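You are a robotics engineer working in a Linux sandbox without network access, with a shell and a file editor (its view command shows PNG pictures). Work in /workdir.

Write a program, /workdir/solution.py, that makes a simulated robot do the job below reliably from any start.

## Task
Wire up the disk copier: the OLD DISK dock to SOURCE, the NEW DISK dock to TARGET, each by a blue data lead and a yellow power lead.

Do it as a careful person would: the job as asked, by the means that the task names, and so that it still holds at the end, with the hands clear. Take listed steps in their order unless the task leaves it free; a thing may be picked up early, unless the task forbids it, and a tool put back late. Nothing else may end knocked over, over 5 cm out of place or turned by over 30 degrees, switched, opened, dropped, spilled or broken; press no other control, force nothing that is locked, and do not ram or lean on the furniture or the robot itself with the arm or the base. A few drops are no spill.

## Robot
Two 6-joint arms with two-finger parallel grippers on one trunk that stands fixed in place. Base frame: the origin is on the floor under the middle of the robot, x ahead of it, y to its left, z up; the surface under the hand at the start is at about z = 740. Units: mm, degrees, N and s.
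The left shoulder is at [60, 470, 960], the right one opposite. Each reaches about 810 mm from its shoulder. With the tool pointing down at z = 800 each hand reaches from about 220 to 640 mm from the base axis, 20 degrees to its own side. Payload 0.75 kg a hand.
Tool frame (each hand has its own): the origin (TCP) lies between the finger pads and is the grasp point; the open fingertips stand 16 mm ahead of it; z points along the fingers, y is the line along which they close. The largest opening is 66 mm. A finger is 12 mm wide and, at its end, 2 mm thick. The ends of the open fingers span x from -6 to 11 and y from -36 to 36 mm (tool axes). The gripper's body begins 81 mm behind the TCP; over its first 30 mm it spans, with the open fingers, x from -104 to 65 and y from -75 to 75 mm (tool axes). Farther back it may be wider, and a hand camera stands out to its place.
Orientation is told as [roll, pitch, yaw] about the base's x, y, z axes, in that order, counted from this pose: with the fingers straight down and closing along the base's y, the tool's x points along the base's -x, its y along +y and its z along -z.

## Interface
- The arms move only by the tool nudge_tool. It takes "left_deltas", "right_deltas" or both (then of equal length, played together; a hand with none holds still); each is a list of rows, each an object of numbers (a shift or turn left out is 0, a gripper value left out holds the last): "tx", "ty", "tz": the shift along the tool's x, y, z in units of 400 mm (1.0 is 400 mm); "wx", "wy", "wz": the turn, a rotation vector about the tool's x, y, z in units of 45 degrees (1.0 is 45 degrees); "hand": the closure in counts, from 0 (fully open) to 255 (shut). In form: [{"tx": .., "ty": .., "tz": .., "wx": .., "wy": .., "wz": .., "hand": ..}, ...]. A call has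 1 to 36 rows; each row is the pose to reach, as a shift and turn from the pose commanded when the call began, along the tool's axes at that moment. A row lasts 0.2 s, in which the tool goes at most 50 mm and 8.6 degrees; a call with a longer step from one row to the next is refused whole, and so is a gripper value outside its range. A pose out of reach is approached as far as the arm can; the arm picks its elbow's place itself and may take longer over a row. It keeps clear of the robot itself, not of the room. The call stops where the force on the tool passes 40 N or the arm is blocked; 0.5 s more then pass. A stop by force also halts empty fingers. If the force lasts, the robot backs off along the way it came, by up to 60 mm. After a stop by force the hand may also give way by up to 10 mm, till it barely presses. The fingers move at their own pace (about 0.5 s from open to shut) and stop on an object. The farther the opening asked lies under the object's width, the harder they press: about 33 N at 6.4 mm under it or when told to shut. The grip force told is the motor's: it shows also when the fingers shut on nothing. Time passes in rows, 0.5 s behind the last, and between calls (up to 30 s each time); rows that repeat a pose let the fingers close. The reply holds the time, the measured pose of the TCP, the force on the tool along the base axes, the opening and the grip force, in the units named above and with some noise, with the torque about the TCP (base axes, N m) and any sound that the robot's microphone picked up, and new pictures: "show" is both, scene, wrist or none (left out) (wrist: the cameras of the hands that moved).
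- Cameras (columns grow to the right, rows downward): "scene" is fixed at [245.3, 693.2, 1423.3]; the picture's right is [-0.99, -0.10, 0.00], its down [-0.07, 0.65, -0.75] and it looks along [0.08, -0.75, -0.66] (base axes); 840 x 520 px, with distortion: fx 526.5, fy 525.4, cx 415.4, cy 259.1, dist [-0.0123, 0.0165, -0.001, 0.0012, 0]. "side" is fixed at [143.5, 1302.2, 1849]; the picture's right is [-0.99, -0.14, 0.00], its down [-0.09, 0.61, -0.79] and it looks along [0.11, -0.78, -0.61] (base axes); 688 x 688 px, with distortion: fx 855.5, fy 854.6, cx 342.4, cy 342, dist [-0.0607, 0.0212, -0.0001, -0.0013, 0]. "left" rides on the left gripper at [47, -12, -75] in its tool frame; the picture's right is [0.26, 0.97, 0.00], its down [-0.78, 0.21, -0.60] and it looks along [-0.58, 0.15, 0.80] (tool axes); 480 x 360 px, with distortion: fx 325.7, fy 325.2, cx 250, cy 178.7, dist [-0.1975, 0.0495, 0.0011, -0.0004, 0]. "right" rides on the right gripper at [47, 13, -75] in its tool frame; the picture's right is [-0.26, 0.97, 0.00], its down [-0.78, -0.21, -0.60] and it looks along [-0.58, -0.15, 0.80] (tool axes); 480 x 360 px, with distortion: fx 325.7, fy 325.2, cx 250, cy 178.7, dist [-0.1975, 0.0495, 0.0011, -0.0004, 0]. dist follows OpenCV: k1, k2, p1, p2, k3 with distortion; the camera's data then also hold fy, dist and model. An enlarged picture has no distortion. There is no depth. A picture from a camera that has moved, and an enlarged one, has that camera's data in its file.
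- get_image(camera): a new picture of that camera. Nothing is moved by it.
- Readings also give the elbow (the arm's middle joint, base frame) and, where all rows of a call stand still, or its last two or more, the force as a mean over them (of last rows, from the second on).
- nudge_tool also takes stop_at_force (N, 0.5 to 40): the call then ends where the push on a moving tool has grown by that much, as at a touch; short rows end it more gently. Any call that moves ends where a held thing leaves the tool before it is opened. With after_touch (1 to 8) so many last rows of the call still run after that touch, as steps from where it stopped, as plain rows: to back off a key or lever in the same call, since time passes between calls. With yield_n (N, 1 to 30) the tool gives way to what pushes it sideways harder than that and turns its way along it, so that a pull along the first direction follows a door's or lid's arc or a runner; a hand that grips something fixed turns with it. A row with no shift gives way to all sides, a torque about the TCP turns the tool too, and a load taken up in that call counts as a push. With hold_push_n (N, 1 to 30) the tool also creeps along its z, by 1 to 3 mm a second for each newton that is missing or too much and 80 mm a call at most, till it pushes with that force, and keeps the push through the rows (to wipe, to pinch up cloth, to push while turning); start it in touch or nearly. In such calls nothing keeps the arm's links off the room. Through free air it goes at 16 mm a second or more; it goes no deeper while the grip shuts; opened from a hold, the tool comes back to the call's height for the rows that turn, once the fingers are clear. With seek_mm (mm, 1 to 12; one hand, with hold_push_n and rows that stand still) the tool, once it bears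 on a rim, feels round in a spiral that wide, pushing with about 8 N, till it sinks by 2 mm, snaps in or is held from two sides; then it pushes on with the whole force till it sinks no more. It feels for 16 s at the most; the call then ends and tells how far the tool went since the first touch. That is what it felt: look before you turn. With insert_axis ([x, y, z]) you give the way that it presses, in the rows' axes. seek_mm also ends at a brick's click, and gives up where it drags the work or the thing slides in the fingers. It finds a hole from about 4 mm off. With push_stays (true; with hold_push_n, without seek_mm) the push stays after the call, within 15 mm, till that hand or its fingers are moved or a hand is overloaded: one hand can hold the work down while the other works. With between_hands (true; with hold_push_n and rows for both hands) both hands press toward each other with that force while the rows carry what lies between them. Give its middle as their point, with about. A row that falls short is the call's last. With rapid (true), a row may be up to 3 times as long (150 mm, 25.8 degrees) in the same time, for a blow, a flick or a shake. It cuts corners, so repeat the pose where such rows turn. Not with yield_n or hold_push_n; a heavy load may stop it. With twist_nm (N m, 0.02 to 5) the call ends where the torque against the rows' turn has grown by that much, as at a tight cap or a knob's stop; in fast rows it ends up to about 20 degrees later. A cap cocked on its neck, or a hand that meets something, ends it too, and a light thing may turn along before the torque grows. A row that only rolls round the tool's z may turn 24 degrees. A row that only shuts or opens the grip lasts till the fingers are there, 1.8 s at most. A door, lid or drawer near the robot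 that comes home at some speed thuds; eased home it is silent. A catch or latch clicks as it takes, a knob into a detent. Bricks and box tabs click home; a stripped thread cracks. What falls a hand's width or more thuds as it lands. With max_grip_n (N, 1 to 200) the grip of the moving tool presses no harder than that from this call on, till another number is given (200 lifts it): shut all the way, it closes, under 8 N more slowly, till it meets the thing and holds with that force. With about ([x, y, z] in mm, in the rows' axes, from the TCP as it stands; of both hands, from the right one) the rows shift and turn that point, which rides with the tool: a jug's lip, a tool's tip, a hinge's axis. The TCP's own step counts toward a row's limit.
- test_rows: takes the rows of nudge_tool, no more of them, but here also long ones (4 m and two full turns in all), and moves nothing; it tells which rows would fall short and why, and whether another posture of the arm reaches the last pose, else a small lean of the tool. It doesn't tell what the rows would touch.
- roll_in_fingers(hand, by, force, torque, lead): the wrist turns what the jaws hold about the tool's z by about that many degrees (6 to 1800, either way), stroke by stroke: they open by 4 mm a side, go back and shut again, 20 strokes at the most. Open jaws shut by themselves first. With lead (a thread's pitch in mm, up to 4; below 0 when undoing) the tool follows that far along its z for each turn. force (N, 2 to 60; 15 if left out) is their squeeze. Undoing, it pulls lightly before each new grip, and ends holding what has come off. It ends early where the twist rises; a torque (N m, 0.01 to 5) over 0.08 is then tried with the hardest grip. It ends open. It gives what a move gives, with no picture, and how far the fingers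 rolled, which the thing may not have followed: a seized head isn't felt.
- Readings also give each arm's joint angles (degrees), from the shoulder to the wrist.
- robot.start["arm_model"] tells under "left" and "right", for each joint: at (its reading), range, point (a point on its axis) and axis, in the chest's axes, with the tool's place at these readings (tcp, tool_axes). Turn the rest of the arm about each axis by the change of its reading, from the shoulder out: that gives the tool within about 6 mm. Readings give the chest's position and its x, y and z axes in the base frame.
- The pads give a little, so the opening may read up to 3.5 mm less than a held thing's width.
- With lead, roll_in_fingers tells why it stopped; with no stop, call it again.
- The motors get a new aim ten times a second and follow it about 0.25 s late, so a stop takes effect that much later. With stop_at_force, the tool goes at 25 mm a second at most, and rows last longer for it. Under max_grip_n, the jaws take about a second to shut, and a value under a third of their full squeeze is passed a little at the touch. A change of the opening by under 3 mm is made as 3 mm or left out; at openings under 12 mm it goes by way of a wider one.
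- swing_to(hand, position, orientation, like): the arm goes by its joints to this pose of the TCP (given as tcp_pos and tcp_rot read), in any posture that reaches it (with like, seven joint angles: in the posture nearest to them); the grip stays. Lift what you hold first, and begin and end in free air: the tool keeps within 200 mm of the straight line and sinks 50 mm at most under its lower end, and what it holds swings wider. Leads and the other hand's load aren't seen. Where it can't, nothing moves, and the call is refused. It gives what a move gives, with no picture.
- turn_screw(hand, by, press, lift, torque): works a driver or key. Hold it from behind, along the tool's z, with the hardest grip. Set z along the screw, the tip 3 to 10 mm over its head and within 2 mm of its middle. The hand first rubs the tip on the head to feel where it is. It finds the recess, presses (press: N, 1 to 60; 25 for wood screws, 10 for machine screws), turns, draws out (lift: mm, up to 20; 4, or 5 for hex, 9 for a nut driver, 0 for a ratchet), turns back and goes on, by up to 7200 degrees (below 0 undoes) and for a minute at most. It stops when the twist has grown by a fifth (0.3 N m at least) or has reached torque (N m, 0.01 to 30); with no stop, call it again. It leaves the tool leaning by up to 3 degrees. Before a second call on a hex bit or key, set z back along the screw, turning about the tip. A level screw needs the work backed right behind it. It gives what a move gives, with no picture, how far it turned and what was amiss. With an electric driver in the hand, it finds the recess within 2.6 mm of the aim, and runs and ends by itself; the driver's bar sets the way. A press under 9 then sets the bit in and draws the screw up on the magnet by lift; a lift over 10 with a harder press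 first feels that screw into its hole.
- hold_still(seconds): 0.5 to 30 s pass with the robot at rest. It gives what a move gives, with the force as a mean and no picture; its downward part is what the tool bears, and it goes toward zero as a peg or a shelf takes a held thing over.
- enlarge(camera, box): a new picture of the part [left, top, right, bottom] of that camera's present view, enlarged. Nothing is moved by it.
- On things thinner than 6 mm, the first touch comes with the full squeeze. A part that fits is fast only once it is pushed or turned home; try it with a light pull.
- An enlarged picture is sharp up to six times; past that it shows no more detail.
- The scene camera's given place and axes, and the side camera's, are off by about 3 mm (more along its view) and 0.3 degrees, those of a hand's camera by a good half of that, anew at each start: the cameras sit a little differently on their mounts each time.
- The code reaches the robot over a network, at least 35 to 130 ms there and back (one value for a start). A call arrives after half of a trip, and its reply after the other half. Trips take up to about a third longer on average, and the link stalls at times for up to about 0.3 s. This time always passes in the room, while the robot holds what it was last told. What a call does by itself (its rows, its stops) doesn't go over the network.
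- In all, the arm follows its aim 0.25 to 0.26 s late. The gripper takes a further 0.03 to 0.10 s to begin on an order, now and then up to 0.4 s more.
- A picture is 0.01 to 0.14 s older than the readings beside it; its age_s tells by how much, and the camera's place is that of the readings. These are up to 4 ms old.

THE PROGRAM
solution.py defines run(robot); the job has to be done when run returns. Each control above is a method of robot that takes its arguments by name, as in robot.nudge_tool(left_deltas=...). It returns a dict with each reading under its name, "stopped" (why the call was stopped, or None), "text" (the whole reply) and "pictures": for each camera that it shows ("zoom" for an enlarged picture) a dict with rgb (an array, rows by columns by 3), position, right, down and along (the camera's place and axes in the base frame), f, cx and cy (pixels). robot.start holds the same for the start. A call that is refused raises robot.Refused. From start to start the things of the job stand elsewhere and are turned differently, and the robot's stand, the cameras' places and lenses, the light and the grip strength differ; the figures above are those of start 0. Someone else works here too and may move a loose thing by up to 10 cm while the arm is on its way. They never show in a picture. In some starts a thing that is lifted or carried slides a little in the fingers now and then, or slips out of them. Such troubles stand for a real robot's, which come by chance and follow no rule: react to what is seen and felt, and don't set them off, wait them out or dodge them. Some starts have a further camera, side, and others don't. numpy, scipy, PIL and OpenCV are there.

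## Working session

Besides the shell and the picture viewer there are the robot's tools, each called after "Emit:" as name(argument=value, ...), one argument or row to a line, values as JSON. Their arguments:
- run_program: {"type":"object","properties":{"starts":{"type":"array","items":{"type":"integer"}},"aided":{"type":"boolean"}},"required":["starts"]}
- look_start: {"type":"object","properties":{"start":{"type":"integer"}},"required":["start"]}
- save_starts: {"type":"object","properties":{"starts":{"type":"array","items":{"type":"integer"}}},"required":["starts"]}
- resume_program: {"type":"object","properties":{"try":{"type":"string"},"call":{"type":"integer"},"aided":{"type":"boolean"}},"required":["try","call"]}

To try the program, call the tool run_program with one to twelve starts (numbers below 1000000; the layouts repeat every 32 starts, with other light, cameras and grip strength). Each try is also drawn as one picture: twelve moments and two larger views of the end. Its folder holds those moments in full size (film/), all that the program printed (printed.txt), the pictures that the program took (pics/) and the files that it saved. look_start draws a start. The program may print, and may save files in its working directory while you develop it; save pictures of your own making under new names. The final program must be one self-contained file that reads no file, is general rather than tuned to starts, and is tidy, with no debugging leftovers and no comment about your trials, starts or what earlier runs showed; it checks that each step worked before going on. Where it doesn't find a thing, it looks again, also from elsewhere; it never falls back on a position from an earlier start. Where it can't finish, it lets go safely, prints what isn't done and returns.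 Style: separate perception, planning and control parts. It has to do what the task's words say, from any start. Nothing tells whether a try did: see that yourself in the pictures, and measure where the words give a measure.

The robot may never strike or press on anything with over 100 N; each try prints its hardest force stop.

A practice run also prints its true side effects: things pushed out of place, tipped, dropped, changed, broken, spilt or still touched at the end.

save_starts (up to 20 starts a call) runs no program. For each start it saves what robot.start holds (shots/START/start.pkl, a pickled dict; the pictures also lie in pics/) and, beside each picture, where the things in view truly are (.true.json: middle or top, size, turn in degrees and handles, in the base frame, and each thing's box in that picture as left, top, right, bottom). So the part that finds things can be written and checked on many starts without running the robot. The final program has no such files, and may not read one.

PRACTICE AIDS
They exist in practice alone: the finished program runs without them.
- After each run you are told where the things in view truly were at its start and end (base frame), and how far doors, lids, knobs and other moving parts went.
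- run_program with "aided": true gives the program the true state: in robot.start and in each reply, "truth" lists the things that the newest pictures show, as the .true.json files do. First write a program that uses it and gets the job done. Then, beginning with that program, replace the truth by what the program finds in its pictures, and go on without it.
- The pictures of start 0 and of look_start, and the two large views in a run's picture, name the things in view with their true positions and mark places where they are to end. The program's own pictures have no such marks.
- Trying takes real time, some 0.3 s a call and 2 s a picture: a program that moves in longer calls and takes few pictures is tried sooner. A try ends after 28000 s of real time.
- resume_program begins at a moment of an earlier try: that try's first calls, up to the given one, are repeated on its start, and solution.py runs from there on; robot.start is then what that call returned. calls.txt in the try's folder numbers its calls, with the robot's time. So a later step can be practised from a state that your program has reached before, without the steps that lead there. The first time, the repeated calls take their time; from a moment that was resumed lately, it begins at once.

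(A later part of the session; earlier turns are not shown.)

```bash
cd /workdir && wc -l src/*.py
```

```text
   143 src/a_geometry.py
   198 src/b_models.py
   194 src/c_vision.py
   145 src/d_world.py
   218 src/e_plugs.py
   309 src/f_table.py
   500 src/g_planning.py
   194 src/h_control.py
   273 src/i_skills.py
   190 src/j_job.py
  2364 total
```

```bash
cd /workdir && cat src/a_geometry.py src/b_models.py
```

```text
"""Wires up the disk copier: OLD DISK to SOURCE and NEW DISK to TARGET, by data and power leads.

Parts: geometry, models of the things, perception, planning, control, and the job itself.
Units are mm, N and radians unless a name or a call says degrees.
"""
import copy
import itertools
from collections import Counter
from contextlib import suppress
from dataclasses import dataclass, replace

import cv2
import numpy as np
from scipy import ndimage
from scipy.spatial.transform import Rotation

# ======================================================================================
# Geometry
# ======================================================================================

DEG = np.pi / 180
EX, EY, EZ = np.eye(3)
TOOL_DOWN = np.diag([-1.0, 1.0, -1.0])


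def turn(vector):
    """The rotation matrix of a rotation vector."""
    return cv2.Rodrigues(np.asarray(vector, float))[0]


def turn_vector(matrix):
    return Rotation.from_matrix(matrix).as_rotvec()


def squared_up(matrix):
    """The rotation nearest to a matrix of rounded axes."""
    u, _, v = np.linalg.svd(np.asarray(matrix, float))
    return u @ v


def cross_matrix(v):
    return np.array([[0, -v[2], v[1]], [v[2], 0, -v[0]], [-v[1], v[0], 0]])


def unit(v):
    return v / max(np.linalg.norm(v), 1e-9)


def wrapped(angle):
    return (angle + np.pi) % (2 * np.pi) - np.pi


class Pose:
    """A rigid frame: axes R (as columns) and origin p."""

    def __init__(self, R=None, p=(0.0, 0.0, 0.0)):
        self.R = np.eye(3) if R is None else R
        self.p = np.array(p, float)

    @staticmethod
    def from_reading(position, degrees):
        return Pose(Rotation.from_euler("xyz", degrees, degrees=True).as_matrix() @ TOOL_DOWN, position)

    def __matmul__(self, other):
        return Pose(self.R @ other.R, self.R @ other.p + self.p)

    def __call__(self, points):
        return np.asarray(points, float) @ self.R.T + self.p

    def inverse(self):
        return Pose(self.R.T, -self.R.T @ self.p)

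    def moved(self, twist):
        """Shifted by twist[:3] and turned by twist[3:] about its own origin, along the outer axes."""
        return Pose(turn(twist[3:]) @ self.R, self.p + twist[:3])

    def shifted(self, shift):
        return Pose(self.R, self.p + shift)

    def twist_to(self, other):
        return np.r_[other.p - self.p, turn_vector(other.R @ self.R.T)]


def tool_pose(position, lean=0.0, yaw=0.0):
    """A tool whose fingers lean forward from straight down, heading along yaw."""
    return Pose(turn(EZ * yaw) @ turn(-EY * lean) @ TOOL_DOWN, position)


def carried_twist(origin, point):
    """Maps a twist about origin to the same motion told as a twist about point."""
    matrix = np.eye(6)
    matrix[:3, 3:] = -cross_matrix(point - origin)
    return matrix


class Kinematics:
    """One arm's chain of six joints, in the base frame."""

    def __init__(self, start, side):
        model = start["arm_model"][side]
        chest = Pose(squared_up(np.transpose(start["chest axes"])), start["chest position"])
        self.used = [i for i, axis in enumerate(model["axis"]) if np.linalg.norm(axis) > 0.5]
        self.zero = np.radians(model["at"])[self.used]
        self.limits = np.radians(model["range"])[self.used]
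        self.points = chest(model["point"])[self.used]
        self.axes = np.array([unit(chest.R @ model["axis"][i]) for i in self.used])
        self.tool = chest @ Pose(squared_up(np.transpose(model["tool_axes"])), model["tcp"])

    def forward(self, joints):
        """The tool's pose and the Jacobian."""
        frame, points, axes = Pose(), [], []
        for point, axis, angle in zip(self.points, self.axes, joints - self.zero):
            points.append(frame(point))
            axes.append(frame.R @ axis)
            R = turn(axis * angle)
            frame = frame @ Pose(R, point - R @ point)
        tool = frame @ self.tool
        return tool, np.r_[np.cross(axes, tool.p - points).T, np.transpose(axes)]

    def within_range(self, joints, margin):
        return np.clip(joints, self.limits[:, 0] + margin, self.limits[:, 1] - margin)

    def inverse(self, pose, joints):
        """The joint angles for a pose, in the posture of the given ones."""
        weights = np.array([1, 1, 1, 200, 200, 200])
        for _ in range(40):
            tool, jacobian = self.forward(joints)
            A = jacobian * weights[:, None]
            step = np.linalg.solve(A.T @ A + np.eye(6), A.T @ (tool.twist_to(pose) * weights))
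            joints = joints + step * min(1.0, 0.3 / (np.abs(step).max() + 1e-12))
            if np.abs(step).max() < 1e-6:
                break
        return joints

    def fit(self, pose, degrees):
        """The joint angles that best agree with both the rounded pose and the rounded angles."""
        joints = np.radians(degrees)[self.used]
        tool, jacobian = self.forward(joints)
        weights = np.array([1, 1, 1, 1 / DEG, 1 / DEG, 1 / DEG])
        A = jacobian * weights[:, None]
        return joints + np.linalg.solve(A.T @ A + np.eye(6) / DEG ** 2, A.T @ (tool.twist_to(pose) * weights))


# ======================================================================================
# Models of the things
# ======================================================================================

TABLE_Z = 740.0
SOCKET_HEIGHT = 52.7


def arc(x, y, rx, ry, first, last, count=14):
    t = np.radians(np.linspace(first, last, count))
    c, s = (np.sign(v) * np.abs(v) ** 0.9 for v in (np.cos(t), np.sin(t)))
    return list(zip(x + rx * c, y + ry * s))


# The strokes of each capital letter in a unit square.
GLYPHS = {
    "A": [[(0, -.05), (.5, 1.03), (1, -.05)], [(.17, .3), (.83, .3)]],
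    "C": [arc(.52, .5, .52, .51, 32, 328, 24)],
    "D": [[(0, 0), (0, 1)] + arc(.4, .5, .6, .5, 90, -90) + [(0, 0)]],
    "E": [[(1, 0), (0, 0), (0, 1), (.97, 1)], [(0, .52), (.9, .52)]],
    "G": [arc(.52, .5, .52, .51, 34, 315, 24) + [(1, .16), (1, .44), (.6, .44)]],
    "I": [[(.5, 0), (.5, 1)]],
    "K": [[(0, 0), (0, 1)], [(0, .35), (.9, 1)], [(.3, .56), (1, 0)]],
    "L": [[(0, 1), (0, 0), (1, 0)]],
    "N": [[(0, 0), (0, 1), (1, 0), (1, 1)]],
    "O": [arc(.5, .5, .5, .51, 0, 360, 30)],
    "P": [[(0, 0), (0, 1)] + arc(.55, .71, .45, .29, 90, -90) + [(0, .42)]],
    "R": [[(0, 0), (0, 1)] + arc(.55, .72, .4, .28, 90, -90) + [(0, .44)], [(.52, .44), (1, -.03)]],
    "S": [arc(.5, .76, .46, .25, 20, 255) + arc(.5, .25, .5, .26, 75, -165)],
    "T": [[(0, 1), (1, 1)], [(.5, 1), (.5, 0)]],
    "U": [[(0, 1)] + arc(.5, .35, .5, .36, 180, 360) + [(1, 1)]],
    "W": [[(0, 1.03), (.25, 0), (.5, 1), (.75, 0), (1, 1.03)]],
}

# Each printed word: its foot and head over the table, its stroke, and each letter's left and right.
WORDS = {
    "DATA": (29.1, 37.7, 1.4, [-16.2, -9.1, -7.1, 1.0, 1.6, 8.1, 8.9, 17.0]),
    "POWER": (30.2, 36.4, 1.1, [-17.6, -13.3, -11.4, -5.6, -4.2, 4.2, 5.9, 9.9, 12.4, 17.3]),
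    "SOURCE": (76.1, 85.1, 1.8, [-85.5, -78.4, -75.1, -66.5, -62.8, -55.7, -51.4, -43.9, -40.7, -32.5, -29.2, -22.6]),
    "TARGET": (75.8, 85.3, 1.9, [21.5, 29.2, 30.6, 39.7, 43.4, 51.4, 54.8, 64.0, 68.1, 75.1, 78.1, 85.6]),
    "OLD DISK": (69.2, 80.6, 2.7,
                 [-46.0, -34.8, -29.8, -22.2, -17.5, -8.0, 2.5, 12.0, 16.6, 17.3, 21.9, 31.2, 36.0, 45.6]),
    "NEW DISK": (69.4, 80.4, 2.5,
                 [-46.0, -37.2, -31.9, -23.8, -20.5, -4.6, 4.7, 13.8, 18.4, 19.0, 23.5, 32.4, 36.9, 46.2]),
}


class Face:
    """The printed front of a box, drawn in grey: u runs to the right from its middle, v up from the table."""

    SCALE = 8
    TOP, BOTTOM = 95, 15
    # A socket's mouth stands a little proud of the print, so from above it looks lower than it is.
    HOLE_V = SOCKET_HEIGHT - 0.2

    def __init__(self, half_width, light, words, sockets):
        self.half_width = half_width
        self.sockets = sockets
        ground, self.ink = (200, 40) if light else (40, 200)
        self.canvas = np.full(((self.TOP - self.BOTTOM) * self.SCALE, 2 * half_width * self.SCALE), ground, np.uint8)
        for word in words:
            self._word(word, 0)
        for (_, kind), u in sockets.items():
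            self._word(kind.upper(), u)
            if not light:
                self._plate(u, SOCKET_HEIGHT, 12.05, 8.55, 170)
            if kind == "data":
                self._plate(u, self.HOLE_V, 6.7, 2.9, 30)
            else:
                angles = np.linspace(0, 2 * np.pi, 24, endpoint=False)
                self._fill(np.c_[u + 3.27 * np.cos(angles), self.HOLE_V + 3.27 * np.sin(angles)], 30)
        if light:
            frame = np.array([(4.5, 23.0), (103.3, 23.0), (105.3, 25.0), (105.3, 87.5), (103.3, 89.5),
                              (4.5, 89.5), (2.5, 87.5), (2.5, 25.0), (4.5, 23.0)])
            self._stroke(frame, 0.7)
            self._stroke(frame * [-1, 1], 0.7)
        self.picture = self.canvas.astype(np.float32)

    def _fill(self, corners, shade):
        points = (np.array(corners) * [1, -1] + [self.half_width, self.TOP]) * self.SCALE * 16 - 8
        cv2.fillConvexPoly(self.canvas, np.round(points).astype(np.int32), shade, cv2.LINE_AA, 4)

    def _plate(self, u, v, half_u, half_v, shade):
        half = np.array([half_u, half_v]) - 0.5 / self.SCALE
        self._fill([u, v] + half * [(-1, -1), (1, -1), (1, 1), (-1, 1)], shade)

    def _stroke(self, points, width):
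        half = width / 2 - 0.5 / self.SCALE
            if np.hypot(*(b - a)) > 1e-6:
                way = unit(b - a)
                side = np.array([-way[1], way[0]]) * half
                end = way * half * (1 if np.abs(way).max() > 0.999 else 0.3)
                self._fill([a - end + side, b + end + side, b + end - side, a - end - side], self.ink)

    def _word(self, word, u):
        foot, head, width, edges = WORDS[word]
        for letter, left, right in zip(word.replace(" ", ""), edges[::2], edges[1::2]):
            for line in GLYPHS[letter]:
                self._stroke(np.array(line) * [right - left, head - foot] + [left + u, foot], width)


FACES = {
    "copier": Face(110, True, ["SOURCE", "TARGET"], {("SOURCE", "power"): -80, ("SOURCE", "data"): -28,
                                                     ("TARGET", "data"): 28, ("TARGET", "power"): 80}),
    "old dock": Face(60, False, ["OLD DISK"], {("OLD DISK", "data"): -25, ("OLD DISK", "power"): 25}),
    "new dock": Face(60, False, ["NEW DISK"], {("NEW DISK", "power"): -25, ("NEW DISK", "data"): 25}),
}
# Each box as blocks: how far behind its face they begin and end, their half width and their height.
DOCK_BLOCKS = [(0, 85, 63, 89), (42, 70, 52, 187)]
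BLOCKS = {"copier": [(0, 125, 111, 113)], "old dock": DOCK_BLOCKS, "new dock": DOCK_BLOCKS}
# The axes u, v and outward of a face that looks at the robot.
FACE_AXES = np.array([[0.0, 0, -1], [-1, 0, 0], [0, 1, 0]])


def face_with(label):
    """The name of the face on which the sockets with this label are."""
    return next(name for name, face in FACES.items() if (label, "data") in face.sockets)


@dataclass
class PlugShape:
    """A plug about its body's middle: x points to the metal nose, and z is up as it lies flat."""
    length: float
    width: float
    height: float
    rounding: float
    boot_length: float
    boot_radii: tuple
    nose_length: float
    cord_radius: float

    @property
    def tip(self):
        return EX * (self.length / 2 + self.nose_length)

    @property
    def tail(self):
        return -EX * (self.length / 2 + self.boot_length)

    @property
    def seat(self):
        """Its pose, pushed home, in the axes of a socket's mouth."""
        return Pose(p=-EX * (self.length / 2 - 0.3))

    def body(self):
        a, b = np.meshgrid(np.linspace(0, np.pi / 2, 4), np.linspace(0, np.pi / 2, 4))
        corner = np.c_[(np.cos(a) * np.cos(b)).ravel(), (np.sin(a) * np.cos(b)).ravel(), np.sin(b).ravel()]
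        corner = (corner - 1) * self.rounding + np.array([self.length, self.width, self.height]) / 2
        return np.vstack([corner * signs for signs in itertools.product((-1, 1), repeat=3)])

    def boot(self):
        return np.vstack([ring(-self.length / 2, self.boot_radii[0]), ring(self.tail[0], self.boot_radii[1])])

    def cord_stub(self):
        return np.vstack([ring(self.tail[0], self.cord_radius), ring(self.tail[0] - 40, self.cord_radius + 3)])


def ring(x, radius):
    angles = np.linspace(0, 2 * np.pi, 20, endpoint=False)
    return np.c_[np.full(20, x), radius * np.cos(angles), radius * np.sin(angles)]


PLUGS = {
    "data": PlugShape(30.0, 16.0, 10.0, 2.0, 10.0, (4.0, 2.85), 9.0, 2.2),
    "power": PlugShape(30.0, 11.0, 11.0, 2.0, 10.0, (4.2, 2.6), 10.0, 2.0),
}

CORD_LENGTH = 355.0
# The sockets to be joined, left to right; each pair takes one lead of each kind.
LINKS = (("OLD DISK", "SOURCE"), ("TARGET", "NEW DISK"))
SOCKETS = [(label, kind) for link in LINKS for label in link for kind in PLUGS]

FULL_OPENING = 66.0
# A finger's cross-sections from its tip back: z, the x of its two edges, and its two faces' distance from the pad.
FINGER_SECTIONS = [(16, -6, 8, 0, 2), (-40, -23, 21, 4, 28), (-57, -29, 29, 6, 29)]

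# The edges that outline the open fingertips for the left hand's camera, each with its finger on the same side.
FINGER_EDGES = [((-12.4, -36.1, -15.1), (-3.7, -33.9, 16.0)), ((-4.0, -33.1, 16.0), (8.0, -32.9, 16.0)),
                ((8.7, -35.1, 16.3), (13.2, -44.8, -6.2)), ((13.2, 44.9, -6.2), (8.5, 35.0, 16.2)),
                ((8.0, 32.8, 16.1), (-4.0, 33.2, 15.9)), ((-3.2, 34.3, 15.8), (-11.9, 35.7, -15.3))]


def finger_corners(opening, sign):
    """The corners of one finger, in the tool's axes."""
    return np.array([(x, sign * (opening / 2 + y), z) for z, *edges in FINGER_SECTIONS
                     for x in edges[:2] for y in edges[2:]], float)


def hand_points(opening):
    """Points all over the fingers, their rail and the housings over them, in the tool's axes."""
    parts = [finger_corners(opening, -1), finger_corners(opening, 1)]
    for spans in (((-22, 22), (-77, 77), (-72, -100)), ((-102, -60), (-22, 22), (-91, -130)),
                  ((38, 64), (-25, 25), (-68, -92))):
        parts.append(np.array(list(itertools.product(*spans)), float))
    return np.vstack([np.linspace(a, b, 7) for part in parts for a, b in itertools.combinations(part, 2)])
```

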